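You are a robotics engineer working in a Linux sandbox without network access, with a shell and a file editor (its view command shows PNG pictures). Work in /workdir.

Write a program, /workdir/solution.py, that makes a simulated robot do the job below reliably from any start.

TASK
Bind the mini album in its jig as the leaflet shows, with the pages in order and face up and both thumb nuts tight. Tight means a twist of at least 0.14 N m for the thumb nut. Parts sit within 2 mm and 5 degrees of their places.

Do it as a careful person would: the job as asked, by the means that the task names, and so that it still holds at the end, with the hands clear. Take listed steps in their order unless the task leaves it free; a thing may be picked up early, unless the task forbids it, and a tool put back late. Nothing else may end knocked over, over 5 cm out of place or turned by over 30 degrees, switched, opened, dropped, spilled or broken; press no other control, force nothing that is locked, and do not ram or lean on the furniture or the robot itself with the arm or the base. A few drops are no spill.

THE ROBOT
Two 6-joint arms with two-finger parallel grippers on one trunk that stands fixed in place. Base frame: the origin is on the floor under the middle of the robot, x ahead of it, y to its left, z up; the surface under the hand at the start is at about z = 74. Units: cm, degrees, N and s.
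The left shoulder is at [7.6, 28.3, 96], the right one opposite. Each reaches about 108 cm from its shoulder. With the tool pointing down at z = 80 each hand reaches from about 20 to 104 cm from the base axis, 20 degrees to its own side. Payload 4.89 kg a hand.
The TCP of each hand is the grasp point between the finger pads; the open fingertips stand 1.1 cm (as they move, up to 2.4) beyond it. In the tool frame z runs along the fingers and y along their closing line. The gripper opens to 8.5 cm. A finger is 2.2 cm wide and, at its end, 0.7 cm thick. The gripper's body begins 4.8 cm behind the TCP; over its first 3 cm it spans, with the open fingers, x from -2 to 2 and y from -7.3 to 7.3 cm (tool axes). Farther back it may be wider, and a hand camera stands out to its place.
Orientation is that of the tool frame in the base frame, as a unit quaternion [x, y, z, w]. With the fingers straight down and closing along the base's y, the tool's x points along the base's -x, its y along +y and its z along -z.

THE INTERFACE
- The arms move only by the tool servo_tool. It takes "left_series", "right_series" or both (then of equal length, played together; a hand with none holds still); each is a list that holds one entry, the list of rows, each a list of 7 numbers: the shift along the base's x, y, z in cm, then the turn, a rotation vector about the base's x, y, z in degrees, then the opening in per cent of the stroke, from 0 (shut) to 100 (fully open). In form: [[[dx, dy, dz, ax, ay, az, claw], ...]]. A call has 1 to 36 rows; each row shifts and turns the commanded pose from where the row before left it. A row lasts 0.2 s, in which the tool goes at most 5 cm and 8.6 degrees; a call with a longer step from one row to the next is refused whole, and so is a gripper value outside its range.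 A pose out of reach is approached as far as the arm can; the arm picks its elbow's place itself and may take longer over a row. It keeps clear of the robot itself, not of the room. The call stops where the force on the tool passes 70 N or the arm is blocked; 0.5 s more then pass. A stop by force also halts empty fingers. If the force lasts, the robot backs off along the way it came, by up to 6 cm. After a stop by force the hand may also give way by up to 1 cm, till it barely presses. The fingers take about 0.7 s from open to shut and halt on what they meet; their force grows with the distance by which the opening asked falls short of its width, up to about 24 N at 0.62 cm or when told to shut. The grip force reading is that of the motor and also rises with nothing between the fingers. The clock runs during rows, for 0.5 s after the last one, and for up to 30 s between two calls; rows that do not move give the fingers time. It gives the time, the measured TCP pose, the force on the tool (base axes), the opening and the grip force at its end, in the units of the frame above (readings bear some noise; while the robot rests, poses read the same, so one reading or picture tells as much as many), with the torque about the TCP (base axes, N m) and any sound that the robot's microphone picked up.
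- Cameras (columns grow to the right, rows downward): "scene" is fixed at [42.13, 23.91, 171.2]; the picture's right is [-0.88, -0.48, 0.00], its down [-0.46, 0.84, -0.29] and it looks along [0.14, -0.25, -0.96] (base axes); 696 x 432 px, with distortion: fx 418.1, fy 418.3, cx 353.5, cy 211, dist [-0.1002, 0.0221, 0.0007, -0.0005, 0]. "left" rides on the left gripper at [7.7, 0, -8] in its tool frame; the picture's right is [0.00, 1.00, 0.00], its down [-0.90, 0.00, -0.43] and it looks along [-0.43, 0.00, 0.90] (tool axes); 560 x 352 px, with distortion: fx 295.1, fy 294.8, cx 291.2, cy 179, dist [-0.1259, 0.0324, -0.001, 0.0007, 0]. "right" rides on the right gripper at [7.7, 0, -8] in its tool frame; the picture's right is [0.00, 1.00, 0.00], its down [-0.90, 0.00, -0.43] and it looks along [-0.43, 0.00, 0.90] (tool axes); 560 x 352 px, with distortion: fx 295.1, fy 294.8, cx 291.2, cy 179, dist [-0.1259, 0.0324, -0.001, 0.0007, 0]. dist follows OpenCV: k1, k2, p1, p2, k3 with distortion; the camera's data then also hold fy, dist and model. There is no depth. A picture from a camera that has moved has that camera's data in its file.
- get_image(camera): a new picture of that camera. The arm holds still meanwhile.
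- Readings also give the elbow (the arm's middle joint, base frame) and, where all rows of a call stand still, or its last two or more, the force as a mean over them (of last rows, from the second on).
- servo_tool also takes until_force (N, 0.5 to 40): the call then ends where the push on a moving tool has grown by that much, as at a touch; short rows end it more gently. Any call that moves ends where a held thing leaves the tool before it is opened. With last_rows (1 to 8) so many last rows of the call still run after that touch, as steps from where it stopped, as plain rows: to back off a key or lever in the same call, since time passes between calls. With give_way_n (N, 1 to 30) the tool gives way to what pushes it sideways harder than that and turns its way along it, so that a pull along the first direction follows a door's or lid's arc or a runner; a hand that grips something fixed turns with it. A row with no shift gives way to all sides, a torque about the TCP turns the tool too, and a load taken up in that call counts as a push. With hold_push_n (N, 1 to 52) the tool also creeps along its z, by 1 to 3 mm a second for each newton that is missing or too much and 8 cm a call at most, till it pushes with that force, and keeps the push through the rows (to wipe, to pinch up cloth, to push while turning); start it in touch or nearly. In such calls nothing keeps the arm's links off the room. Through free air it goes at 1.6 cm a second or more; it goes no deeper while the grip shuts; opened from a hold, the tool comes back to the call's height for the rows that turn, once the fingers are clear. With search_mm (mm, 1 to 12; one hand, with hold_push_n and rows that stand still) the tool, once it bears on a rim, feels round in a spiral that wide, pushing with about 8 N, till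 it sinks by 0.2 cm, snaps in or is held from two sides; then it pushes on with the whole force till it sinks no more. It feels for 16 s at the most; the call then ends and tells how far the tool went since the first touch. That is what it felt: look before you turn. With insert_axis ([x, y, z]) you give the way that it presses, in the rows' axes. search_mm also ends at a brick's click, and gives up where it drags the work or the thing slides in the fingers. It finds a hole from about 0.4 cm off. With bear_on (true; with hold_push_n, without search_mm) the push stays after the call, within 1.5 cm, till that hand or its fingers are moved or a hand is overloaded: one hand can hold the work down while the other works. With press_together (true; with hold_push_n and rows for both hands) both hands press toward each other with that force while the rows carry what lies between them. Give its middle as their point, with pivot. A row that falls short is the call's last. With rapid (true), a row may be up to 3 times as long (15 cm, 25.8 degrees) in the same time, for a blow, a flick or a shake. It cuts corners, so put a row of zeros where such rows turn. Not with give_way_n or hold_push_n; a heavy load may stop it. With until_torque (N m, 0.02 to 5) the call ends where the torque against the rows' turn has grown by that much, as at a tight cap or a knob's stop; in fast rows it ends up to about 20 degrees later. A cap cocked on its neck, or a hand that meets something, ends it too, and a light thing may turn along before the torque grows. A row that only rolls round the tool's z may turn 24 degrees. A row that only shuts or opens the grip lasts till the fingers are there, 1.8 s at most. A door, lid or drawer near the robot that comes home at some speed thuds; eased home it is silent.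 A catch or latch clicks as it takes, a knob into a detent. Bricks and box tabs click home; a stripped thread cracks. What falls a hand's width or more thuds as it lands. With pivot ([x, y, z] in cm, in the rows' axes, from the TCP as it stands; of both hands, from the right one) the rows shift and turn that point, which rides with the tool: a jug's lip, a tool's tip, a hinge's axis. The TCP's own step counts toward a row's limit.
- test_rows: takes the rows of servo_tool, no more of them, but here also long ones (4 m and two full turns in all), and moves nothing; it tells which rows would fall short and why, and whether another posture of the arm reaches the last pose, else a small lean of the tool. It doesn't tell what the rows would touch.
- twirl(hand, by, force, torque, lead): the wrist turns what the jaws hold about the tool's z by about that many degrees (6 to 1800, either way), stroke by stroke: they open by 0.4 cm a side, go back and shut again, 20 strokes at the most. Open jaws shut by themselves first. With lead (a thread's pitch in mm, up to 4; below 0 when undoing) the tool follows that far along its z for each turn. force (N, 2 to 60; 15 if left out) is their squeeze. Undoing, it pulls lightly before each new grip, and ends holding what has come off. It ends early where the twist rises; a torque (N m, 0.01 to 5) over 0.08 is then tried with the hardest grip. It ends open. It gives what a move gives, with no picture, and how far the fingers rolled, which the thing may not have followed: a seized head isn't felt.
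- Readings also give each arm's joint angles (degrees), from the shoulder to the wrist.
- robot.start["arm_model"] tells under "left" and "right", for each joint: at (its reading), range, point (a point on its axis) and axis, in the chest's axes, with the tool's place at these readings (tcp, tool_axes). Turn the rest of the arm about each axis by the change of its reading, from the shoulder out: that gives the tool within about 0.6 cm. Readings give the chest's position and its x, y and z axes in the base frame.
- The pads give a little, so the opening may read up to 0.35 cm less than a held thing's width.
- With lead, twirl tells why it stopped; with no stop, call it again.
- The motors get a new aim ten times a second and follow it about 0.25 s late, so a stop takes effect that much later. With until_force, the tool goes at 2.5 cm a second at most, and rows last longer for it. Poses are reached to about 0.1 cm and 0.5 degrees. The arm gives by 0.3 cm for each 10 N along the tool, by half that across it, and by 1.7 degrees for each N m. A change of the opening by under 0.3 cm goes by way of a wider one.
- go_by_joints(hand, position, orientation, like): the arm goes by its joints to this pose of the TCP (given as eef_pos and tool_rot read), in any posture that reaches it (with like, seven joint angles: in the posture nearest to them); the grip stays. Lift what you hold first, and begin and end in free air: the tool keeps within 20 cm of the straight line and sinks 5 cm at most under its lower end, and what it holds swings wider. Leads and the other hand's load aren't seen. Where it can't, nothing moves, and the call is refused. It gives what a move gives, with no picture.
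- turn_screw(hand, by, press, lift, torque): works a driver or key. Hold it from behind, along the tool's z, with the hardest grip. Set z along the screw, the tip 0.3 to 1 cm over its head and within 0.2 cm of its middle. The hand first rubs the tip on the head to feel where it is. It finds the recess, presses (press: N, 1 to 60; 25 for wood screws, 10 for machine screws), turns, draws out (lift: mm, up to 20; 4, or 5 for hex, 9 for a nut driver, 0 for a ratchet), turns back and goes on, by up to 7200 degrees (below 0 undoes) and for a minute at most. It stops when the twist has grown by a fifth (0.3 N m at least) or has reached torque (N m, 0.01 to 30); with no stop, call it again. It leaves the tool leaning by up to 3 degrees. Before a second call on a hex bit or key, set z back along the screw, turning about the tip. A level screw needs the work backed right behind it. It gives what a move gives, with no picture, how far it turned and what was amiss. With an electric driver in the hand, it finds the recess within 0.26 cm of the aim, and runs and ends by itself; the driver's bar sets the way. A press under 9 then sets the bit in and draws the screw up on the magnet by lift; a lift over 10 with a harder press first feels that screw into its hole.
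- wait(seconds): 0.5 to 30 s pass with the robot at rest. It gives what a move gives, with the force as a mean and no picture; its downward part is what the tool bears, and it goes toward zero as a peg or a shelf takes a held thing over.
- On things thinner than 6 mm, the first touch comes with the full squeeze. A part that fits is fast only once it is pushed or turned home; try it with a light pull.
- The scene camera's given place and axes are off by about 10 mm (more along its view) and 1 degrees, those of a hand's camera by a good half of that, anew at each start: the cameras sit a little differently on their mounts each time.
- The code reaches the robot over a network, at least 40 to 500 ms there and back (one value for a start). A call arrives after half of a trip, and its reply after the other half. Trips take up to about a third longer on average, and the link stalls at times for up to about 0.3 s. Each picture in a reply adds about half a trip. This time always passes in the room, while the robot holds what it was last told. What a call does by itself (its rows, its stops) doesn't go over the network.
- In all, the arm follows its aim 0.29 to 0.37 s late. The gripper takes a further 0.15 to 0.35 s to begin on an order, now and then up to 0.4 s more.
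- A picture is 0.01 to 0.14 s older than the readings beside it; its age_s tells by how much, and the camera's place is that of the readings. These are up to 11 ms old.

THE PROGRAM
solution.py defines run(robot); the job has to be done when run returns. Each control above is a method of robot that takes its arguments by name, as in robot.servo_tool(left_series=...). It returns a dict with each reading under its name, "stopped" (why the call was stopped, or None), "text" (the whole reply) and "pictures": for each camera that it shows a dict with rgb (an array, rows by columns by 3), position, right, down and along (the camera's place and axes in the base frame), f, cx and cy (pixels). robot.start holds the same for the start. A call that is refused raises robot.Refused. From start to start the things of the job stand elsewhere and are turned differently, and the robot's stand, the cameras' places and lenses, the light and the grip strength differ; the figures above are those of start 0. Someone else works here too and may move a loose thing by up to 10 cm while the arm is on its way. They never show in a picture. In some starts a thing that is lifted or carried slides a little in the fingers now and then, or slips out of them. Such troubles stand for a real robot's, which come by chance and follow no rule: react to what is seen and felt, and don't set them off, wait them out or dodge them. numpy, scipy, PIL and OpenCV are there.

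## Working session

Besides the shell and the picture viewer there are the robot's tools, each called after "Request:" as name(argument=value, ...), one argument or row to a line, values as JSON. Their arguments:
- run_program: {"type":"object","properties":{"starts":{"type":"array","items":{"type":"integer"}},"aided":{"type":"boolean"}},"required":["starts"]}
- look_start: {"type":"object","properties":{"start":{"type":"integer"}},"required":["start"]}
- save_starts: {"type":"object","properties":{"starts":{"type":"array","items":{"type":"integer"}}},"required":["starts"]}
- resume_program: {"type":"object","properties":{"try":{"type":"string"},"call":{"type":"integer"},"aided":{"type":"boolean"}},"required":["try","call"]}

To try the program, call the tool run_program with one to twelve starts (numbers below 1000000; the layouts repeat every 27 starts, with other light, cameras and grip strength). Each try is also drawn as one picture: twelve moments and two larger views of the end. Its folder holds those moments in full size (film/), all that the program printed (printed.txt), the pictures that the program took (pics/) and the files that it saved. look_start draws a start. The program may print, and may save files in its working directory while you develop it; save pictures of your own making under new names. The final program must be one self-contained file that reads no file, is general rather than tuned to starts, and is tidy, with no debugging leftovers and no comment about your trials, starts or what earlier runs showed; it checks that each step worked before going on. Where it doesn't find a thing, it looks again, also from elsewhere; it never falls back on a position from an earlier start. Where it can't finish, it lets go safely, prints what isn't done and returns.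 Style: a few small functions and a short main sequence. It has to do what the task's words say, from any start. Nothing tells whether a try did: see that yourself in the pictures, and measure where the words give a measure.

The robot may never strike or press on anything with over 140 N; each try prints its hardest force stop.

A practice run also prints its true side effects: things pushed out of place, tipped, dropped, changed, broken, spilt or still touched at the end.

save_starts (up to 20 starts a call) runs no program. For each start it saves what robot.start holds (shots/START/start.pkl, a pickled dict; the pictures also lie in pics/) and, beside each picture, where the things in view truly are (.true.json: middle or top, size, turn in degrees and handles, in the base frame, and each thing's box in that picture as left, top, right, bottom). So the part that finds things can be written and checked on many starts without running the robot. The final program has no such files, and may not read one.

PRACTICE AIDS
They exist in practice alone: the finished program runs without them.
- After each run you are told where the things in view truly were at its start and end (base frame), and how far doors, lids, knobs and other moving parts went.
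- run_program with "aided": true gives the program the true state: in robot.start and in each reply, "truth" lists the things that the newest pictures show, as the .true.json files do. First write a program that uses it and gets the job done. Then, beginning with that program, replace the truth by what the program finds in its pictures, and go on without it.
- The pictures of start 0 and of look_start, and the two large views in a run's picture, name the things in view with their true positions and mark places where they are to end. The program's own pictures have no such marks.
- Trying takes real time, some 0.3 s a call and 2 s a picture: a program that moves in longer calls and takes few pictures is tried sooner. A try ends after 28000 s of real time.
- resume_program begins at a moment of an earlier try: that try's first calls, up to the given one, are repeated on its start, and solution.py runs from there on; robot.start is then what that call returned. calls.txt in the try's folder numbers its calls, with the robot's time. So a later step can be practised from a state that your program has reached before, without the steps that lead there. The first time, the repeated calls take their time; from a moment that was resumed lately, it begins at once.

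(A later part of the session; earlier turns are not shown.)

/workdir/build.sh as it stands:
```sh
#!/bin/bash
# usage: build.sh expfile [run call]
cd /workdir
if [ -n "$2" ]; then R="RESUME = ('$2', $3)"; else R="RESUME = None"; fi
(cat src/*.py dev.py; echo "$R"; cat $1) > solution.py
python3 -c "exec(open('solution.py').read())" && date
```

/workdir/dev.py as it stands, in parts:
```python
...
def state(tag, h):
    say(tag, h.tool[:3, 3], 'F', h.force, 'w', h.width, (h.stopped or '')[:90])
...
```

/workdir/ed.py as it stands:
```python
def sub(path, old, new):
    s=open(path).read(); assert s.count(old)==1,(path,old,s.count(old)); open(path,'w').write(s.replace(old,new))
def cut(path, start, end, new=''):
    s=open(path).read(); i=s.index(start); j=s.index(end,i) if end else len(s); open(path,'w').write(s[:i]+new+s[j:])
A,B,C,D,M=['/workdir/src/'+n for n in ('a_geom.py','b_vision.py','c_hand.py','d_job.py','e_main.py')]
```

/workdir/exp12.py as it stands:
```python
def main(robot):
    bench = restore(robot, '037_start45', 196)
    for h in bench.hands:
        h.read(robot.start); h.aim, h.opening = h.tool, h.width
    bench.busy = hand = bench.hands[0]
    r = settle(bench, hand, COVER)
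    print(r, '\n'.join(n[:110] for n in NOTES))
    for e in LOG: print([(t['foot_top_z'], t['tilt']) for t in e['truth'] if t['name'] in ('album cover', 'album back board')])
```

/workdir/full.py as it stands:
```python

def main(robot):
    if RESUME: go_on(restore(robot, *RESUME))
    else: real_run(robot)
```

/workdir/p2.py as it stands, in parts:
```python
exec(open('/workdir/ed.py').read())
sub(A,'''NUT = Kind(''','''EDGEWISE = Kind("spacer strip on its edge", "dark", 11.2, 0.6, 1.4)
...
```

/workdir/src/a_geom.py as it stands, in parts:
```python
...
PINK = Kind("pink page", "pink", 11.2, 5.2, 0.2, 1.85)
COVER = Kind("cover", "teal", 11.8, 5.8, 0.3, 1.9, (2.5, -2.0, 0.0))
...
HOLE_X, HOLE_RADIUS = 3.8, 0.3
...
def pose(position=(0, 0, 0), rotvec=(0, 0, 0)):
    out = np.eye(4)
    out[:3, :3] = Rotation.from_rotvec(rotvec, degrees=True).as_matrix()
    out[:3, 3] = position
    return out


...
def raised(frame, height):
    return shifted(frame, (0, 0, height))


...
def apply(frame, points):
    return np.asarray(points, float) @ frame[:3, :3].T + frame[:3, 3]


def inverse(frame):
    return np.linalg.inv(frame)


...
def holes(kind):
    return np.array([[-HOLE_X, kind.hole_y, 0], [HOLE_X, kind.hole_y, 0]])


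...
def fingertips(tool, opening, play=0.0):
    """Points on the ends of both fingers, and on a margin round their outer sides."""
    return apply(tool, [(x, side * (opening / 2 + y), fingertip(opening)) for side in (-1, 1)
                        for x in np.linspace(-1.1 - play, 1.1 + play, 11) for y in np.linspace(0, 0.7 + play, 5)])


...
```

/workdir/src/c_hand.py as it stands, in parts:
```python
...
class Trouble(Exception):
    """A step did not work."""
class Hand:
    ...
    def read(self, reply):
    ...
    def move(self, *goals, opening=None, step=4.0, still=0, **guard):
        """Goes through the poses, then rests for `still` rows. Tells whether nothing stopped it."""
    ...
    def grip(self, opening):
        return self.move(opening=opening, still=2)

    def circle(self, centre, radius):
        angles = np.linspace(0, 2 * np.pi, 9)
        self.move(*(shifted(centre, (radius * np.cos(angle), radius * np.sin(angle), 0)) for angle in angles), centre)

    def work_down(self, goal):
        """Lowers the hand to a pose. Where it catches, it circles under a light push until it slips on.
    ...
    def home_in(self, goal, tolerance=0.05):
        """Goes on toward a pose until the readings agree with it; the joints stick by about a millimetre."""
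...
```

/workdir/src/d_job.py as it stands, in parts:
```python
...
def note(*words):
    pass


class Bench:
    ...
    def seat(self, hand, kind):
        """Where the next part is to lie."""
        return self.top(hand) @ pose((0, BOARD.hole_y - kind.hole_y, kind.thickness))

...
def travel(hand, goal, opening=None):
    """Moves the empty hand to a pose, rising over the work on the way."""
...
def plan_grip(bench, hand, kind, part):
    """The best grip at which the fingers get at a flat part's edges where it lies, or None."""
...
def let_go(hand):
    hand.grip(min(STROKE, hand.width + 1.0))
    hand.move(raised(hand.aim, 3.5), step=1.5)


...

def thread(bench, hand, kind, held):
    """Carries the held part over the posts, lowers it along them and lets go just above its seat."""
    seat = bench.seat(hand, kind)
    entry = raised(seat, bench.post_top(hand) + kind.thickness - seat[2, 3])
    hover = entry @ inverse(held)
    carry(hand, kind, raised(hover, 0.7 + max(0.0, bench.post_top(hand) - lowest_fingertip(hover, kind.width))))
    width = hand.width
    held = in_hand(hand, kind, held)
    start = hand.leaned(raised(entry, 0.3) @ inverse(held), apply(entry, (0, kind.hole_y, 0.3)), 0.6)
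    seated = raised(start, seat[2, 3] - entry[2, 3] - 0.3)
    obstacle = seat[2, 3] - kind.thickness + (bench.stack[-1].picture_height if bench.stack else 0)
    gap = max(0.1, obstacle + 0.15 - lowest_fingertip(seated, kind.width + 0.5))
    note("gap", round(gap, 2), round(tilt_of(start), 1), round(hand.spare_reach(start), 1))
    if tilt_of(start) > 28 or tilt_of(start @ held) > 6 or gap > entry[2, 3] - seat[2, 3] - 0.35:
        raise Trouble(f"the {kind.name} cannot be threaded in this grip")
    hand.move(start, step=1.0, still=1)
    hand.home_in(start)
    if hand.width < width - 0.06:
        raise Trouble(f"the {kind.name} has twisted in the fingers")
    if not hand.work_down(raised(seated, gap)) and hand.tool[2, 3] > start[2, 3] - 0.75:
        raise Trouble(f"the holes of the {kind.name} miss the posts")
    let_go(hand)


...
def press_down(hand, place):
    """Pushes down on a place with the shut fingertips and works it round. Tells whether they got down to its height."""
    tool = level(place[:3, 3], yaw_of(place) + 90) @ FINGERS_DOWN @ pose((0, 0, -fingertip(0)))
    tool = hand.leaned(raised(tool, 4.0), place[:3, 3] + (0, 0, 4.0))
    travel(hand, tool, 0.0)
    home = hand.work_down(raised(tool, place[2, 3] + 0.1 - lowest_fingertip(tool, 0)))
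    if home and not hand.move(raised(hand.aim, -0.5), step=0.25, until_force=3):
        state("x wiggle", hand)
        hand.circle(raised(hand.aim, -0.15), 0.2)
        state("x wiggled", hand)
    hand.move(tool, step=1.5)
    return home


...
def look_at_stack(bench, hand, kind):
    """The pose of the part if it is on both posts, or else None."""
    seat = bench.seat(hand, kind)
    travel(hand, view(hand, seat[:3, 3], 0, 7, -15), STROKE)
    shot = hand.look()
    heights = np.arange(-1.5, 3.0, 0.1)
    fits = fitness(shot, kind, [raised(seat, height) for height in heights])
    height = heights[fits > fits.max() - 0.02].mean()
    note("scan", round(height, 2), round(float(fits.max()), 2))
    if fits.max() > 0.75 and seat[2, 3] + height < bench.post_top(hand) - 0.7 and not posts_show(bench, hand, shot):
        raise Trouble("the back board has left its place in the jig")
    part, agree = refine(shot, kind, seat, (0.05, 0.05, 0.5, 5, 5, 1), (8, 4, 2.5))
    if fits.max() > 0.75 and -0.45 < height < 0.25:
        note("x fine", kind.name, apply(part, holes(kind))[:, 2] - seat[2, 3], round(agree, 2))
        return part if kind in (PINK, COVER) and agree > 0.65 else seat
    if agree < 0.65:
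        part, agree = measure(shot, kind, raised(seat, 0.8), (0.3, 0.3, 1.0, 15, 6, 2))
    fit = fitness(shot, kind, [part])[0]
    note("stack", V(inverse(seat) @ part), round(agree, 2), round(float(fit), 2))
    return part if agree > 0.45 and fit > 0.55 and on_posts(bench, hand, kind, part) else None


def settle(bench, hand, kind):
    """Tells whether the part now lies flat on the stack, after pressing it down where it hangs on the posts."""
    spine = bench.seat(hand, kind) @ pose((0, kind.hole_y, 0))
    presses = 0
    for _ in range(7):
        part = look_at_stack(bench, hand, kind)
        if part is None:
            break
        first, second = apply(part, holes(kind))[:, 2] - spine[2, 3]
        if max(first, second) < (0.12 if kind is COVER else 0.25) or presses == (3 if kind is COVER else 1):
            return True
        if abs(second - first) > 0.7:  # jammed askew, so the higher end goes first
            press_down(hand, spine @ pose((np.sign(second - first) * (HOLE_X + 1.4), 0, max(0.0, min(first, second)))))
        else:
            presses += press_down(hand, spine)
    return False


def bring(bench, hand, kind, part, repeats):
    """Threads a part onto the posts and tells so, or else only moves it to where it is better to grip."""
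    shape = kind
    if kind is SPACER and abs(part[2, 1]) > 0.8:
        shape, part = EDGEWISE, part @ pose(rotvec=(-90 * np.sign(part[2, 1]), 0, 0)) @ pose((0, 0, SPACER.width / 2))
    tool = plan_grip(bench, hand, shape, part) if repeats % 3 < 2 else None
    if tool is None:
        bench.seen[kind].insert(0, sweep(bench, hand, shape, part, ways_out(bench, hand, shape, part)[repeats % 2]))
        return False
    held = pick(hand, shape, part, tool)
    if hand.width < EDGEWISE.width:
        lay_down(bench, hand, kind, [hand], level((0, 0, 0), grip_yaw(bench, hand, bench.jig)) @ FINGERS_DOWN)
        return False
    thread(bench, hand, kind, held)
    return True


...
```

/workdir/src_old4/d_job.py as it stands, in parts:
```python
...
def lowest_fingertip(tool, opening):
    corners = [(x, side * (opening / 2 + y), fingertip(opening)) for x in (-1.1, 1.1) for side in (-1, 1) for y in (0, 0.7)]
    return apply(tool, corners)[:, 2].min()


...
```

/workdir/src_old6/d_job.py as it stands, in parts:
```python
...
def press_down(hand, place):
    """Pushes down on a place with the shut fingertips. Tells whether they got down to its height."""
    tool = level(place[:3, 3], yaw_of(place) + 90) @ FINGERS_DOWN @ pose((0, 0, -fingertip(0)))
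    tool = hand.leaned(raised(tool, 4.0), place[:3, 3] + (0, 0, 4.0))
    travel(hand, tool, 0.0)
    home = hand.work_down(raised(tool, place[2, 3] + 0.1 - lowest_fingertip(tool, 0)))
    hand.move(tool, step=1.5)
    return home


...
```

```bash
cd /workdir && cp -r src src_old7 && python3 - <<'E'
exec(open('/workdir/ed.py').read())
sub(D, '''def thread(bench, hand, kind, held):
    """Carries the held part over the posts, lowers it along them and lets go just above its seat."""''',
'''def bed_in(hand):
    """Pushes the held cover onto the stack and works it round there, so that it hangs on neither post."""
    hand.move(raised(hand.aim, -0.8), step=0.25, until_force=4)
    state("x bed", hand)
    hand.circle(raised(hand.aim, -0.15), 0.15)
    state("x bedded", hand)


def thread(bench, hand, kind, held):
    """Carries the held part over the posts and lowers it along them, as far as the fingers clear the stack."""''')
sub(D, '''    obstacle = seat[2, 3] - kind.thickness + (bench.stack[-1].picture_height if bench.stack else 0)
''', '''    obstacle = seat[2, 3] - kind.thickness + (bench.stack[-1].picture_height if bench.stack else 0)
    if kind is COVER:  # it overhangs the pages
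        obstacle = bench.board[hand][2, 3]
''')
sub(D, '''    if not hand.work_down(raised(seated, gap)) and hand.tool[2, 3] > start[2, 3] - 0.75:
        raise Trouble(f"the holes of the {kind.name} miss the posts")
    let_go(hand)
''', '''    home = hand.work_down(raised(seated, gap))
    if not home and hand.tool[2, 3] > start[2, 3] - 0.75:
        raise Trouble(f"the holes of the {kind.name} miss the posts")
    if home and kind is COVER:
        bed_in(hand)
    let_go(hand)
''')
sub(D, '''    """Pushes down on a place with the shut fingertips and works it round. Tells whether they got down to its height."""''',
 '''    """Pushes down on a place with the shut fingertips. Tells whether they got down to its height."""''')
sub(D, '''    home = hand.work_down(raised(tool, place[2, 3] + 0.1 - lowest_fingertip(tool, 0)))
    if home and not hand.move(raised(hand.aim, -0.5), step=0.25, until_force=3):
        state("x wiggle", hand)
        hand.circle(raised(hand.aim, -0.15), 0.2)
        state("x wiggled", hand)
    hand.move(tool, step=1.5)
    return home
''', '''    home = hand.work_down(raised(tool, place[2, 3] - lowest_fingertip(tool, 0)))
    hand.move(tool, step=1.5)
    return home


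def reseat(bench, hand, cover):
    """Grips the cover where it hangs on the posts, eases it up and beds it in anew."""
    tool = plan_grip(bench, hand, COVER, cover)
    if tool is not None:
        travel(hand, raised(tool, 2.0), COVER.width + 1.3)
        hand.home_in(raised(tool, 2.0), 0.1)
        if hand.move(tool, step=0.5, until_force=3):
            hand.grip(COVER.width - 0.8)
            hand.move(raised(bench.seat(hand, COVER) @ inverse(cover) @ tool, 0.4), until_force=4)
            bed_in(hand)
        let_go(hand)
''')
sub(D, '''        return part if kind in (PINK, COVER) and agree > 0.65 else seat''', '''        return part if kind is COVER and agree > 0.65 else seat''')
cut(D, 'def settle(', 'def bring(', '''def settle(bench, hand, kind):
    """Tells whether the part now lies flat on the stack, after working it down where it hangs on the posts."""
    spine = bench.seat(hand, kind) @ pose((0, kind.hole_y, 0))
    pressed = False
    for attempt in range(7):
        part = look_at_stack(bench, hand, kind)
        if part is None:
            break
        first, second = apply(part, holes(kind))[:, 2] - spine[2, 3]
        if kind is COVER and 0.12 + 0.03 * attempt < max(first, second) < 0.4:
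            note("x reseat")
            reseat(bench, hand, part)
        elif pressed or max(first, second) < 0.3:
            return True
        elif abs(second - first) > 0.7:  # jammed askew, so the higher end goes first
            press_down(hand, spine @ pose((np.sign(second - first) * (HOLE_X + 1.4), 0, max(0.0, min(first, second)))))
        else:
            pressed = press_down(hand, spine)
    return False


''')
E
diff src_old6/d_job.py src/d_job.py | grep -n "" | sed -n 1,140p; grep -n "def cut" -A6 ed.py
```

```text
1:79,80c79,80
2:<         ends = [raised(end, max(0.0, TRAVEL_Z - end[2, 3])) for end in (hand.aim, goal)]
3:<         way = [end for end, low in zip(ends, (hand.aim, goal)) if low[2, 3] < TRAVEL_Z - 0.5] + way
4:---
5:>         ends = [raised(end, TRAVEL_Z - end[2, 3]) for end in (hand.aim, goal) if end[2, 3] < TRAVEL_Z - 0.5]
6:>         way = [hand.leaned(end, end[:3, 3], 0.3) for end in ends] + way
7:212c212
8:< def best_match(bench, shot, kind, target):
9:---
10:> def best_match(bench, shot, kind, target, heights=(0,)):
11:214,216c214,217
12:<     expected = level(target, 0)
13:<     found = [fit for fit in match(shot, kind, expected, 11, least=0.35) if bench.is_loose(kind, fit[1])]
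14:<     return max(found, key=lambda fit: fit[0] - 0.1 * apart(fit[1], expected))[1] if found else None
15:---
16:>     expected, pull = level(target, 0), 0.1 if kind in (SPACER, NUT) else 0.02
17:>     found = [(score - pull * apart(part, expected) - 0.04 * abs(height), part) for height in heights
18:>              for score, part in match(shot, kind, raised(expected, height), 11, least=0.35) if bench.is_loose(kind, part)]
19:>     return max(found, key=lambda fit: fit[0])[1] if found else None
20:227c228
21:<         part = best_match(bench, shot, kind, target)
22:---
23:>         part = best_match(bench, shot, kind, target, (0,) if kind is SPACER else (-1.2, 0, 1.0, 2.0, 3.0))
24:339c340
25:< SWEEP = 5.0
26:---
27:> SWEEP = 6.5     # how far a part is slid at a time
28:362c363
29:<     for play in (0.8, 0.35):
30:---
31:>     for play, enough in ((0.9, 0.19), (0.6, 0.19), (0.6, 0.08)):
32:366c367
33:<             if bite - blocked > 0.08:
34:---
35:>             if bite - blocked > enough:
36:404,405c405,409
37:<     for behind in (1.1 + 0.4 * abs(axis[0]), -min(half, 1.2)):
38:<         place = apply(part, -half * axis) - behind * apply(flat, axis)
39:---
40:>     way, across = apply(flat, axis), apply(flat, np.cross((0, 0, 1), axis))
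41:>     gap = 1.2 + 0.5 * abs(axis[0])
42:>     choices = [(gap, aside, play) for play in (0.8, 0.4) for aside in (0, 0.4, -0.4, 0.8, -0.8)]
43:>     for behind, aside, play in choices + [(-min(half, 1.2), 0, 0)]:
44:>         place = apply(part, -half * axis) - behind * way + aside * across
45:407c411
46:<         if bench.ground(hand, fingertips(tool, 0, 0.2)).max() < place[2] - 0.1:
47:---
48:>         if bench.ground(hand, fingertips(tool, 0, play)).max() < place[2] - 0.1:
49:409c413,415
50:<     return hand.leaned(tool, place), behind > 0
51:---
52:>     for offset in ((0, 0, 4.0), SWEEP * way + (0, 0, 4.0)):
53:>         tool = shifted(hand.leaned(shifted(tool, offset), place + offset), np.negative(offset))
54:>     return tool, behind > 0
55:436a443
56:>     hand.home_in(raised(tool, 4.0), 0.1)
57:442c449
58:<     if not hand.move(end, step=0.2, hold_push_n=push, until_force=9):  # caught at a step
59:---
60:>     if not hand.move(end, step=0.2, hold_push_n=push, until_force=6 + 1.5 * push):  # caught at a step
61:518a526,533
62:> def bed_in(hand):
63:>     """Pushes the held cover onto the stack and works it round there, so that it hangs on neither post."""
64:>     hand.move(raised(hand.aim, -0.8), step=0.25, until_force=4)
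65:>     state("x bed", hand)
66:>     hand.circle(raised(hand.aim, -0.15), 0.15)
67:>     state("x bedded", hand)
68:> 
69:> 
70:520c535
71:<     """Carries the held part over the posts, lowers it along them and lets go just above its seat."""
72:---
73:>     """Carries the held part over the posts and lowers it along them, as far as the fingers clear the stack."""
74:524a540
75:>     width = hand.width
76:528a545,546
77:>     if kind is COVER:  # it overhangs the pages
78:>         obstacle = bench.board[hand][2, 3]
79:535c553,556
80:<     if not hand.work_down(raised(seated, gap)) and hand.tool[2, 3] > start[2, 3] - 0.75:
81:---
82:>     if hand.width < width - 0.06:
83:>         raise Trouble(f"the {kind.name} has twisted in the fingers")
84:>     home = hand.work_down(raised(seated, gap))
85:>     if not home and hand.tool[2, 3] > start[2, 3] - 0.75:
86:536a558,559
87:>     if home and kind is COVER:
88:>         bed_in(hand)
89:551c574
90:<     home = hand.work_down(raised(tool, place[2, 3] + 0.1 - lowest_fingertip(tool, 0)))
91:---
92:>     home = hand.work_down(raised(tool, place[2, 3] - lowest_fingertip(tool, 0)))
93:555a579,597
94:> def reseat(bench, hand, cover):
95:>     """Grips the cover where it hangs on the posts, eases it up and beds it in anew."""
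96:>     tool = plan_grip(bench, hand, COVER, cover)
97:>     if tool is not None:
98:>         travel(hand, raised(tool, 2.0), COVER.width + 1.3)
99:>         hand.home_in(raised(tool, 2.0), 0.1)
100:>         if hand.move(tool, step=0.5, until_force=3):
101:>             hand.grip(COVER.width - 0.8)
102:>             hand.move(raised(bench.seat(hand, COVER) @ inverse(cover) @ tool, 0.4), until_force=4)
103:>             bed_in(hand)
104:>         let_go(hand)
105:> 
106:> 
107:> def posts_show(bench, hand, shot):
108:>     """Whether the picture has the tips of the posts where they belong."""
109:>     tips = holes(BOARD)[:, None] + [(x, 0, POST_HEIGHT - z) for x, z in product((-0.15, 0, 0.15), (0.1, 0.3, 0.5))]
110:>     return shot.sample(shot.mask("brass"), shot.project(apply(bench.board[hand], tips))).mean() > 0.2
111:> 
112:> 
113:565,566c607,608
114:<     if fits.max() > 0.75 and -0.45 < height < 0.25:
115:<         return seat
116:---
117:>     if fits.max() > 0.75 and seat[2, 3] + height < bench.post_top(hand) - 0.7 and not posts_show(bench, hand, shot):
118:>         raise Trouble("the back board has left its place in the jig")
119:567a610,612
120:>     if fits.max() > 0.75 and -0.45 < height < 0.25:
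121:>         note("x fine", kind.name, apply(part, holes(kind))[:, 2] - seat[2, 3], round(agree, 2))
122:>         return part if kind is COVER and agree > 0.65 else seat
123:576c621
124:<     """Tells whether the part now lies flat on the stack, after pressing it down where it hangs on the posts."""
125:---
126:>     """Tells whether the part now lies flat on the stack, after working it down where it hangs on the posts."""
127:579c624
128:<     for _ in range(5):
129:---
130:>     for attempt in range(7):
131:584c629,632
132:<         if pressed or max(first, second) < 0.38:
133:---
134:>         if kind is COVER and 0.12 + 0.03 * attempt < max(first, second) < 0.4:
135:>             note("x reseat")
136:>             reseat(bench, hand, part)
137:>         elif pressed or max(first, second) < 0.3:
138:586c634
139:<         if abs(second - first) > 0.7:  # jammed askew, so the higher end goes first
140:---
3:def cut(path, start, end, new=''):
4-    s=open(path).read(); i=s.index(start); j=s.index(end,i) if end else len(s); open(path,'w').write(s[:i]+new+s[j:])
5-A,B,C,D,M=['/workdir/src/'+n for n in ('a_geom.py','b_vision.py','c_hand.py','d_job.py','e_main.py')]
```

```bash
cd /workdir && python3 - <<'E'
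exec(open('/workdir/ed.py').read())
sub(D, "home = hand.work_down(raised(tool, place[2, 3] - lowest_fingertip(tool, 0)))", "home = hand.work_down(raised(tool, place[2, 3] + 0.1 - lowest_fingertip(tool, 0)))")
sub(D, "return part if kind is COVER and agree > 0.65 else seat", "return part if kind in (PINK, COVER) and agree > 0.65 else seat")
E
./build.sh exp12.py
```

```text
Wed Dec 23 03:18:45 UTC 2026
```

Request:
resume_program(
  try="036_start45",
  call=208,
  aided=true,
)

```text
start 45: the program ran to its end; ended at 375 s after 12 calls; force stops 0; side effects: none; picture: runs/049_start45/film.png
truly, at the start (base frame, cm): album page middle [74.9, -22.0, 75.4], turned -94.0 degrees; spacer strip middle [100.9, 21.8, 75.3], turned -92.0 degrees; album page middle [93.6, 22.1, 75.4], turned -92.0 degrees; spacer strip middle [92.3, -23.0, 75.3], turned -94.0 degrees; album page middle [76.8, 22.8, 75.4], turned -92.0 degrees; spacer strip middle [97.6, -23.4, 75.3], turned -94.0 degrees; album page middle [85.2, 22.4, 75.3], turned -92.0 degrees; album cover middle [83.8, -22.5, 75.3], turned -94.0 degrees; thumb nut middle [75.3, -10.2, 74.7], turned 107.0 degrees; thumb nut middle [96.1, -2.2, 74.7], turned -17.0 degrees; clock tower middle [76.7, -69.0, 76.0], turned -90.0 degrees
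truly, at the end (base frame, cm): album page middle [86.2, -2.0, 75.7], turned -90.0 degrees; album page middle [86.2, -2.0, 76.2], turned -90.0 degrees; album cover middle [86.1, -2.0, 77.4], turned -90.0 degrees; thumb nut middle [75.3, -10.2, 74.7], turned 107.0 degrees; thumb nut middle [96.1, -2.2, 74.7], turned -17.0 degrees; album back board middle [86.1, -2.0, 76.8], turned -90.0 degrees; ribbed rest middle [85.8, -22.6, 74.6], turned -94.0 degrees; ribbed rest middle [88.1, 22.3, 74.6], turned -92.0 degrees; leaflet middle [122.7, -9.4, 87.1], turned -91.0 degrees
True scan 0.2 0.82
x fine cover [0.24 0.18] 0.88
x reseat
lean 2.0 -0.0 0 0.71
x bed [86.11 -1.87 78.84] F [ 1.4 -0.1 -0.2] w 5.83 stopped in row 4 (right hand): the force on the tool chang
x bedded [86.16 -1.94 78.84] F [ 0.7 -1.6  1.8] w 5.83 
scan 0.05 0.81
x fine cover [0.04 0.05] 0.88
[([77.2, 77.8], 2), ([75.2, 78.4], 0)]
[([77.2, 77.5], 0), ([75.2, 78.4], 0)]
```

```bash
cd /workdir && ./build.sh full.py; cat sum.py | head -40
```

```text
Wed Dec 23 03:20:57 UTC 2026
import sys,re,glob
for r in sorted(glob.glob('/workdir/runs/'+sys.argv[1]+'*')):
    print('==',r.split('/')[-1]); cur=''; odd=False
    full=len(sys.argv)>2
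    def flush():
        if cur and (odd or full): print(cur)
    for l in open(r+'/notes.txt'):
        l=l.strip(); n=[float(x) for x in re.findall(r'-?\d+\.?\d*',l)]
        if l.startswith('MARK'): flush(); cur='@%s %s'%(l.split()[1],' '.join(l.split()[2:4])); odd=False; looks=0
        elif not cur:
            if l.startswith('mount') and n[-1]>0.25: print(l)
        elif l.startswith('look'):
            cur+=' | look [%.1f %.1f %.2f y%.0f t%.0f] a%.2f f%.2f'%tuple(n[-7:]); looks+=1; odd|=n[-2]<0.8 or (looks>1 and 'nut' not in l) or n[-3]>1
        elif l.startswith('held'): cur+=' held %.1f %.1f %.1f r%.0f %.0f a%.2f'%(*n[:5],n[6]); odd|=max(map(abs,n[:3]))>0.3 or n[6]<0.6
        elif l.startswith('gap'): cur+=' gap%.1f t%.0f'%(n[0],n[1])
        elif l.startswith('work'): cur+=' w%.1f'%n[0]
        elif l.startswith('stack'): cur+=' st z%.2f r%.0f %.0f a%.2f f%.2f'%(n[2],n[3],n[4],n[6],n[7]); odd|=n[2]>0.3 or n[6]<0.6 or n[7]<0.65
        elif l.startswith('TROU'): cur+=' !!'+l[8:60]; odd=True
        elif l.startswith('SHORT'): cur+=' SHORT'; odd=True
        elif l.startswith('nut '): cur+=' nut z%.2f a%.2f f%.2f'%(n[2],n[6],n[7]); odd|=n[6]<0.7
        elif l.startswith('twirl'): cur+=' tw%.0f%s'%(n[0],'' if 'rose' in l else '?'+l[-10:]); odd|='rose' not in l or n[0]>100
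        elif l.startswith('scan'): cur+=' sc%.2f/%.2f'%(n[0],n[1])
        elif l.startswith('album'): odd|=abs(n[2])>0.12 or max(map(abs,n[3:6]))>1.2; cur+=' alb z%.2f r%.0f %.0f %.0f a%.2f'%(n[2],n[3],n[4],n[5],n[6])
        elif l.startswith('twist'): cur+=' %.2f%s'%(n[1],'' if n[2] else '!'); odd|=n[0]<-60
        elif l.startswith('stroke'): cur+='.'
        elif l.startswith(('touch','sunk','laid')): cur+=' '+l[:11].split('[')[0].strip(); odd|=l.startswith(('touch [','touch a')) or (l.startswith(('sunk','touch')) and n[0]>-0.35)
        elif l.startswith('x '): cur+=' <'+l[2:]+'>'; odd=True
    flush()
```

Request:
run_program(
  starts=[52,53,54,55,56,57,58,59,60,61,62,72],
)

```text
start 52: the program ran to its end; ended at 619 s after 342 calls; force stops 0; side effects: none; picture: runs/050_start52/film.png
truly, at the start (base frame, cm): album page middle [54.0, -26.3, 75.4], turned -100.0 degrees; spacer strip middle [82.6, 25.5, 75.3], turned -88.0 degrees; album page middle [75.3, 25.2, 75.4], turned -88.0 degrees; spacer strip middle [71.3, -29.4, 75.3], turned -100.0 degrees; album page middle [58.5, 24.4, 75.4], turned -88.0 degrees; spacer strip middle [76.5, -30.3, 75.3], turned -100.0 degrees; album page middle [66.9, 24.8, 75.3], turned -88.0 degrees; album cover middle [62.9, -27.9, 75.3], turned -100.0 degrees; thumb nut middle [76.6, -9.1, 74.7], turned -120.0 degrees; thumb nut middle [58.2, 8.1, 74.7], turned -6.0 degrees; ribbed rest middle [69.8, 24.9, 74.6], turned -88.0 degrees; ribbed rest middle [64.9, -28.3, 74.6], turned -100.0 degrees; album back board middle [66.1, -2.0, 76.8], turned -90.0 degrees
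truly, at the end (base frame, cm): album page middle [66.2, -2.0, 75.7], turned -90.0 degrees; album page middle [66.2, -2.0, 76.2], turned -90.0 degrees; album page middle [66.2, -2.1, 76.7], turned -90.0 degrees; album cover middle [66.1, -2.0, 77.4], turned -90.0 degrees; thumb nut middle [68.0, -5.8, 78.2], turned -165.0 degrees; thumb nut middle [68.0, 1.8, 78.2], turned 2.0 degrees; ribbed rest middle [64.9, -28.3, 74.6], turned -100.0 degrees; ribbed rest middle [69.8, 24.9, 74.6], turned -88.0 degrees; house roof middle [68.7, -65.5, 77.9], turned -90.0 degrees; clock tower middle [56.7, -69.0, 76.0], turned -90.0 degrees; album back board middle [66.1, -2.0, 76.8], turned -90.0 degrees
The album is bound and both thumb nuts are tight.

start 53: the program ran to its end; ended at 662 s after 319 calls; force stops 0; side effects: none; picture: runs/050_start53/film.png
truly, at the start (base frame, cm): album page middle [80.1, -22.9, 75.4], turned -91.0 degrees; spacer strip middle [97.7, 24.9, 75.3], turned -101.0 degrees; album page middle [90.5, 26.3, 75.4], turned -101.0 degrees; spacer strip middle [97.6, -23.1, 75.3], turned -91.0 degrees; album page middle [74.0, 29.4, 75.4], turned -101.0 degrees; spacer strip middle [102.9, -23.2, 75.3], turned -91.0 degrees; album page middle [82.3, 27.8, 75.3], turned -101.0 degrees; album cover middle [89.1, -23.0, 75.3], turned -91.0 degrees; thumb nut middle [76.3, -5.3, 74.7], turned -129.0 degrees; thumb nut middle [71.2, -0.6, 74.7], turned -32.0 degrees; ribbed rest middle [85.1, 27.3, 74.6], turned -101.0 degrees
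truly, at the end (base frame, cm): album page middle [86.2, 3.0, 75.7], turned -90.0 degrees; album page middle [86.2, 3.0, 76.2], turned -90.0 degrees; album page middle [86.1, 2.9, 76.7], turned -90.0 degrees; album cover middle [86.0, 3.0, 77.4], turned -90.0 degrees; thumb nut middle [88.0, 6.8, 78.2], turned -123.0 degrees; thumb nut middle [88.0, -0.8, 78.2], turned -76.0 degrees; ribbed rest middle [85.1, 27.3, 74.6], turned -101.0 degrees; clock tower middle [76.7, -64.0, 76.0], turned -90.0 degrees
The album is bound and both thumb nuts are tight.

start 54: the program ran to its end; ended at 674 s after 352 calls; force stops 0; side effects: none; picture: runs/050_start54/film.png
truly, at the start (base frame, cm): album page middle [54.5, -22.5, 75.4], turned -83.0 degrees; spacer strip middle [75.6, 15.8, 75.3], turned -106.0 degrees; album page middle [68.6, 17.9, 75.4], turned -106.0 degrees; spacer strip middle [71.9, -20.2, 75.3], turned -83.0 degrees; album page middle [52.5, 22.7, 75.4], turned -106.0 degrees; spacer strip middle [77.1, -19.5, 75.3], turned -83.0 degrees; album page middle [60.6, 20.3, 75.3], turned -106.0 degrees; album cover middle [63.4, -21.3, 75.3], turned -83.0 degrees; thumb nut middle [84.6, 25.1, 74.7], turned 131.0 degrees; thumb nut middle [79.4, -4.0, 74.7], turned -101.0 degrees; ribbed rest middle [65.4, -21.0, 74.6], turned -83.0 degrees; album back board middle [66.1, -2.0, 76.8], turned -90.0 degrees; ribbed rest middle [63.3, 19.5, 74.6], turned -106.0 degrees
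truly, at the end (base frame, cm): album page middle [66.2, -2.0, 75.7], turned -90.0 degrees; album page middle [66.2, -2.0, 76.2], turned -90.0 degrees; album page middle [66.2, -2.1, 76.7], turned -90.0 degrees; album cover middle [66.1, -2.0, 77.4], turned -89.0 degrees; thumb nut middle [68.0, 1.8, 78.2], turned 122.0 degrees; thumb nut middle [68.0, -5.8, 78.2], turned -141.0 degrees; ribbed rest middle [65.4, -21.0, 74.6], turned -83.0 degrees; ribbed rest middle [63.3, 19.5, 74.6], turned -106.0 degrees; house roof middle [68.7, -65.5, 77.9], turned -90.0 degrees; clock tower middle [56.7, -69.0, 76.0], turned -90.0 degrees; album back board middle [66.1, -2.0, 76.8], turned -90.0 degrees
The album is bound and both thumb nuts are tight.

start 55: the program ran to its end; ended at 769 s after 357 calls; force stops 0; side effects: none; picture: runs/050_start55/film.png
truly, at the start (base frame, cm): album page middle [73.8, -18.6, 75.4], turned -90.0 degrees; spacer strip middle [97.8, 34.1, 75.3], turned -74.0 degrees; album page middle [90.8, 32.0, 75.4], turned -74.0 degrees; spacer strip middle [91.3, -18.5, 75.3], turned -90.0 degrees; album page middle [74.7, 27.3, 75.4], turned -74.0 degrees; spacer strip middle [96.6, -18.5, 75.3], turned -90.0 degrees; album page middle [82.8, 29.7, 75.3], turned -74.0 degrees; album cover middle [82.8, -18.6, 75.3], turned -90.0 degrees; thumb nut middle [98.6, 4.9, 74.7], turned -148.0 degrees; thumb nut middle [65.8, -7.3, 74.7], turned 1.0 degrees; ribbed rest middle [84.8, -18.5, 74.6], turned -90.0 degrees; album back board middle [81.1, 3.0, 76.8], turned -90.0 degrees
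truly, at the end (base frame, cm): album page middle [81.2, 3.0, 75.7], turned -90.0 degrees; album page middle [81.2, 3.0, 76.2], turned -90.0 degrees; album page middle [81.2, 3.0, 76.7], turned -90.0 degrees; album cover middle [81.2, 3.0, 77.4], turned -90.0 degrees; thumb nut middle [83.0, 6.8, 78.2], turned -143.0 degrees; thumb nut middle [83.0, -0.8, 78.2], turned -37.0 degrees; clock tower middle [71.7, -64.0, 76.0], turned -90.0 degrees; ribbed rest middle [85.5, 30.5, 74.6], turned -74.0 degrees; ribbed rest middle [84.8, -18.5, 74.6], turned -90.0 degrees; house roof middle [83.7, -60.5, 77.9], turned -90.0 degrees
The album is bound and both thumb nuts are tight.

start 56: the program ran to its end; ended at 784 s after 432 calls; force stops 0; side effects: none; picture: runs/050_start56/film.png
truly, at the start (base frame, cm): album page middle [66.5, -27.0, 75.4], turned -96.0 degrees; spacer strip middle [86.9, 22.4, 75.3], turned -97.0 degrees; album page middle [79.7, 23.3, 75.4], turned -97.0 degrees; spacer strip middle [83.9, -28.9, 75.3], turned -96.0 degrees; album page middle [63.0, 25.5, 75.4], turned -97.0 degrees; spacer strip middle [89.1, -29.5, 75.3], turned -96.0 degrees; album page middle [71.3, 24.4, 75.3], turned -97.0 degrees; album cover middle [75.4, -28.0, 75.3], turned -96.0 degrees; thumb nut middle [82.8, 12.6, 74.7], turned -169.0 degrees; thumb nut middle [87.0, 4.5, 74.7], turned 103.0 degrees; ribbed rest middle [74.2, 24.0, 74.6], turned -97.0 degrees; ribbed rest middle [77.4, -28.2, 74.6], turned -96.0 degrees; album back board middle [76.1, -2.0, 76.8], turned -90.0 degrees
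truly, at the end (base frame, cm): album page middle [76.2, -2.0, 75.7], turned -89.0 degrees; album page middle [76.2, -2.0, 76.2], turned -90.0 degrees; album page middle [76.2, -2.0, 76.7], turned -90.0 degrees; album cover middle [76.1, -2.0, 77.4], turned -90.0 degrees; thumb nut middle [78.0, 1.8, 78.2], turned -169.0 degrees; thumb nut middle [78.0, -5.8, 78.2], turned 106.0 degrees; ribbed rest middle [74.2, 24.0, 74.6], turned -97.0 degrees; ribbed rest middle [77.4, -28.2, 74.6], turned -96.0 degrees; clock tower middle [66.7, -69.0, 76.0], turned -90.0 degrees; house roof middle [78.7, -65.5, 77.9], turned -90.0 degrees
The album is bound and both thumb nuts are tight.

start 57: the program ran to its end; ended at 784 s after 425 calls; force stops 0; side effects: none; picture: runs/050_start57/film.png
truly, at the start (base frame, cm): album page middle [66.3, -25.1, 75.4], turned -108.0 degrees; spacer strip middle [92.9, 20.5, 75.3], turned -94.0 degrees; album page middle [85.7, 21.0, 75.4], turned -94.0 degrees; spacer strip middle [83.0, -30.5, 75.3], turned -108.0 degrees; album page middle [68.9, 22.3, 75.4], turned -94.0 degrees; spacer strip middle [88.1, -32.1, 75.3], turned -108.0 degrees; album page middle [77.3, 21.7, 75.3], turned -94.0 degrees; album cover middle [74.9, -27.9, 75.3], turned -108.0 degrees; thumb nut middle [82.0, 10.4, 74.7], turned 80.0 degrees; thumb nut middle [82.1, -14.4, 74.7], turned 72.0 degrees; ribbed rest middle [76.8, -28.5, 74.6], turned -108.0 degrees; album back board middle [76.1, -2.0, 76.8], turned -90.0 degrees
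truly, at the end (base frame, cm): album page middle [76.2, -1.9, 75.7], turned -90.0 degrees; album page middle [76.2, -1.9, 76.2], turned -90.0 degrees; album page middle [76.2, -1.9, 76.7], turned -90.0 degrees; album cover middle [76.1, -1.9, 77.4], turned -90.0 degrees; thumb nut middle [78.0, 1.8, 78.2], turned 89.0 degrees; thumb nut middle [78.0, -5.8, 78.2], turned 40.0 degrees; ribbed rest middle [76.8, -28.5, 74.6], turned -108.0 degrees; ribbed rest middle [80.2, 21.4, 74.6], turned -94.0 degrees; clock tower middle [66.7, -69.0, 76.0], turned -90.0 degrees; house roof middle [78.7, -65.5, 77.9], turned -90.0 degrees
The album is bound and both thumb nuts are tight.

start 58: the program ran to its end; ended at 605 s after 319 calls; force stops 0; side effects: none; picture: runs/050_start58/film.png
truly, at the start (base frame, cm): album page middle [61.6, -23.6, 75.4], turned -95.0 degrees; spacer strip middle [85.4, 28.9, 75.3], turned -86.0 degrees; album page middle [78.1, 28.4, 75.4], turned -86.0 degrees; spacer strip middle [79.0, -25.0, 75.3], turned -95.0 degrees; album page middle [61.3, 27.3, 75.4], turned -86.0 degrees; spacer strip middle [84.3, -25.4, 75.3], turned -95.0 degrees; album page middle [69.7, 27.9, 75.3], turned -86.0 degrees; album cover middle [70.5, -24.3, 75.3], turned -95.0 degrees; thumb nut middle [80.3, 4.8, 74.7], turned -20.0 degrees; thumb nut middle [87.6, 1.8, 74.7], turned 154.0 degrees; ribbed rest middle [72.6, 28.1, 74.6], turned -86.0 degrees; ribbed rest middle [72.5, -24.5, 74.6], turned -95.0 degrees; album back board middle [71.1, 3.0, 76.8], turned -90.0 degrees
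truly, at the end (base frame, cm): album page middle [71.2, 2.9, 75.7], turned -90.0 degrees; album page middle [71.2, 3.0, 76.2], turned -90.0 degrees; album page middle [71.2, 3.0, 76.7], turned -89.0 degrees; album cover middle [71.1, 2.9, 77.4], turned -90.0 degrees; thumb nut middle [73.0, 6.8, 78.2], turned -10.0 degrees; thumb nut middle [73.0, -0.8, 78.2], turned 163.0 degrees; ribbed rest middle [72.6, 28.1, 74.6], turned -86.0 degrees; ribbed rest middle [72.5, -24.5, 74.6], turned -95.0 degrees; clock tower middle [61.7, -64.0, 76.0], turned -90.0 degrees; house roof middle [73.7, -60.5, 77.9], turned -90.0 degrees; tower spire middle [60.2, -72.5, 76.5], turned -90.0 degrees; album back board middle [71.1, 3.0, 76.8], turned -90.0 degrees
The album is bound and both thumb nuts are tight.

start 59: the program ran to its end; ended at 764 s after 397 calls; force stops 0; side effects: none; picture: runs/050_start59/film.png
truly, at the start (base frame, cm): album page middle [72.3, -26.6, 75.4], turned -87.0 degrees; spacer strip middle [90.9, 29.5, 75.3], turned -71.0 degrees; album page middle [84.0, 27.2, 75.4], turned -71.0 degrees; spacer strip middle [89.7, -25.8, 75.3], turned -87.0 degrees; album page middle [68.1, 21.8, 75.4], turned -71.0 degrees; spacer strip middle [95.0, -25.5, 75.3], turned -87.0 degrees; album page middle [76.0, 24.5, 75.3], turned -71.0 degrees; album cover middle [81.3, -26.2, 75.3], turned -87.0 degrees; thumb nut middle [76.7, -15.6, 74.7], turned 103.0 degrees; thumb nut middle [94.9, -0.2, 74.7], turned 160.0 degrees; ribbed rest middle [78.8, 25.4, 74.6], turned -71.0 degrees; ribbed rest middle [83.3, -26.1, 74.6], turned -87.0 degrees; album back board middle [81.1, -2.0, 76.8], turned -90.0 degrees
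truly, at the end (base frame, cm): album page middle [81.2, -2.0, 75.7], turned -90.0 degrees; album page middle [81.2, -2.0, 76.2], turned -90.0 degrees; album page middle [81.2, -2.0, 76.7], turned -89.0 degrees; album cover middle [81.1, -2.0, 77.4], turned -90.0 degrees; thumb nut middle [83.0, -5.8, 78.2], turned -1.0 degrees; thumb nut middle [83.0, 1.8, 78.2], turned 161.0 degrees; ribbed rest middle [78.8, 25.4, 74.6], turned -71.0 degrees; ribbed rest middle [83.3, -26.1, 74.6], turned -87.0 degrees; clock tower middle [71.7, -69.0, 76.0], turned -90.0 degrees
The album is bound and both thumb nuts are tight.

start 60: the program ran to its end; ended at 733 s after 332 calls; force stops 0; side effects: none; picture: runs/050_start60/film.png
truly, at the start (base frame, cm): album page middle [68.1, -17.2, 75.4], turned -92.0 degrees; spacer strip middle [92.1, 25.9, 75.3], turned -87.0 degrees; album page middle [84.9, 25.5, 75.4], turned -87.0 degrees; spacer strip middle [85.6, -17.7, 75.3], turned -92.0 degrees; album page middle [68.1, 24.6, 75.4], turned -87.0 degrees; spacer strip middle [90.9, -17.8, 75.3], turned -92.0 degrees; album page middle [76.5, 25.1, 75.3], turned -87.0 degrees; album cover middle [77.1, -17.4, 75.3], turned -92.0 degrees; thumb nut middle [99.2, 19.3, 74.7], turned -105.0 degrees; thumb nut middle [90.2, 8.7, 74.7], turned 109.0 degrees; ribbed rest middle [79.4, 25.2, 74.6], turned -87.0 degrees; ribbed rest middle [79.1, -17.5, 74.6], turned -92.0 degrees; album back board middle [81.1, 3.0, 76.8], turned -90.0 degrees
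truly, at the end (base frame, cm): album page middle [81.2, 3.0, 75.7], turned -90.0 degrees; album page middle [81.3, 3.0, 76.2], turned -90.0 degrees; album page middle [81.2, 3.0, 76.7], turned -90.0 degrees; album cover middle [81.2, 3.1, 77.4], turned -90.0 degrees; thumb nut middle [83.0, 6.8, 78.2], turned -108.0 degrees; thumb nut middle [83.0, -0.8, 78.2], turned 119.0 degrees; ribbed rest middle [79.4, 25.2, 74.6], turned -87.0 degrees; ribbed rest middle [79.1, -17.5, 74.6], turned -92.0 degrees; clock tower middle [71.7, -64.0, 76.0], turned -90.0 degrees; house roof middle [83.7, -60.5, 77.9], turned -90.0 degrees
The album is bound and both thumb nuts are tight.

start 61: the program ran to its end; ended at 661 s after 393 calls; force stops 0; side effects: none; picture: runs/050_start61/film.png
truly, at the start (base frame, cm): album page middle [66.5, -18.6, 75.4], turned -84.0 degrees; spacer strip middle [90.6, 33.3, 75.3], turned -87.0 degrees; album page middle [83.3, 32.9, 75.4], turned -87.0 degrees; spacer strip middle [83.9, -16.9, 75.3], turned -84.0 degrees; album page middle [66.5, 32.2, 75.4], turned -87.0 degrees; spacer strip middle [89.2, -16.4, 75.3], turned -84.0 degrees; album page middle [74.9, 32.6, 75.3], turned -87.0 degrees; album cover middle [75.5, -17.8, 75.3], turned -84.0 degrees; thumb nut middle [94.5, 0.7, 74.7], turned -48.0 degrees; thumb nut middle [92.6, 19.4, 74.7], turned -42.0 degrees; ribbed rest middle [77.8, 32.7, 74.6], turned -87.0 degrees; album back board middle [76.1, 8.0, 76.8], turned -90.0 degrees; ribbed rest middle [77.5, -17.6, 74.6], turned -84.0 degrees
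truly, at the end (base frame, cm): album page middle [76.1, 8.0, 75.7], turned -90.0 degrees; album page middle [76.2, 8.0, 76.2], turned -90.0 degrees; album page middle [76.2, 8.0, 76.7], turned -89.0 degrees; album cover middle [76.1, 8.0, 77.4], turned -89.0 degrees; thumb nut middle [78.0, 4.2, 78.2], turned -46.0 degrees; thumb nut middle [78.0, 11.8, 78.2], turned -52.0 degrees; clock tower middle [66.7, -59.0, 76.0], turned -90.0 degrees; ribbed rest middle [77.8, 32.7, 74.6], turned -87.0 degrees; house roof middle [78.7, -55.5, 77.9], turned -90.0 degrees; ribbed rest middle [77.5, -17.6, 74.6], turned -84.0 degrees; tower spire middle [65.2, -67.5, 76.5], turned -90.0 degrees; album back board middle [76.1, 8.0, 76.8], turned -90.0 degrees
The album is bound and both thumb nuts are tight.

start 62: the program ran to its end; ended at 771 s after 423 calls; force stops 0; side effects: none; picture: runs/050_start62/film.png
truly, at the start (base frame, cm): album page middle [72.5, -22.2, 75.4], turned -81.0 degrees; spacer strip middle [92.7, 26.4, 75.3], turned -83.0 degrees; album page middle [85.4, 25.5, 75.4], turned -83.0 degrees; spacer strip middle [89.8, -19.5, 75.3], turned -81.0 degrees; album page middle [68.7, 23.5, 75.4], turned -83.0 degrees; spacer strip middle [95.0, -18.6, 75.3], turned -81.0 degrees; album page middle [77.1, 24.5, 75.3], turned -83.0 degrees; album cover middle [81.4, -20.8, 75.3], turned -81.0 degrees; thumb nut middle [58.1, -12.2, 74.7], turned 44.0 degrees; thumb nut middle [68.6, 12.2, 74.7], turned -85.0 degrees; ribbed rest middle [80.0, 24.9, 74.6], turned -83.0 degrees; album back board middle [76.1, -2.0, 76.8], turned -90.0 degrees; ribbed rest middle [83.3, -20.5, 74.6], turned -81.0 degrees
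truly, at the end (base frame, cm): album page middle [76.2, -2.0, 75.7], turned -90.0 degrees; album page middle [76.2, -2.0, 76.2], turned -91.0 degrees; album page middle [76.2, -2.1, 76.7], turned -90.0 degrees; album cover middle [76.1, -2.1, 77.4], turned -90.0 degrees; thumb nut middle [78.0, -5.9, 78.2], turned -4.0 degrees; thumb nut middle [78.0, 1.7, 78.2], turned -71.0 degrees; ribbed rest middle [80.0, 24.9, 74.6], turned -83.0 degrees; ribbed rest middle [83.3, -20.5, 74.6], turned -81.0 degrees; clock tower middle [66.7, -69.0, 76.0], turned -90.0 degrees; house roof middle [78.7, -65.5, 77.9], turned -90.0 degrees
The album is bound and both thumb nuts are tight.

start 72: the program ran to its end; ended at 810 s after 392 calls; force stops 0; side effects: none; picture: runs/050_start72/film.png
truly, at the start (base frame, cm): album page middle [74.9, -22.0, 75.4], turned -94.0 degrees; spacer strip middle [100.9, 21.8, 75.3], turned -92.0 degrees; album page middle [93.6, 22.1, 75.4], turned -92.0 degrees; spacer strip middle [92.3, -23.0, 75.3], turned -94.0 degrees; album page middle [76.8, 22.8, 75.4], turned -92.0 degrees; spacer strip middle [97.6, -23.4, 75.3], turned -94.0 degrees; album page middle [85.2, 22.4, 75.3], turned -92.0 degrees; album cover middle [83.8, -22.5, 75.3], turned -94.0 degrees; thumb nut middle [75.3, -10.2, 74.7], turned 107.0 degrees; thumb nut middle [96.1, -2.2, 74.7], turned -17.0 degrees; ribbed rest middle [85.8, -22.6, 74.6], turned -94.0 degrees; ribbed rest middle [88.1, 22.3, 74.6], turned -92.0 degrees; album back board middle [86.1, -2.0, 76.8], turned -90.0 degrees
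truly, at the end (base frame, cm): album cover middle [86.1, -2.0, 77.4], turned -89.0 degrees; thumb nut middle [88.0, -5.8, 78.2], turned -69.0 degrees; thumb nut middle [88.0, 1.8, 78.2], turned -16.0 degrees; ribbed rest middle [85.8, -22.6, 74.6], turned -94.0 degrees; ribbed rest middle [88.1, 22.3, 74.6], turned -92.0 degrees
The album is bound and both thumb nuts are tight.
```

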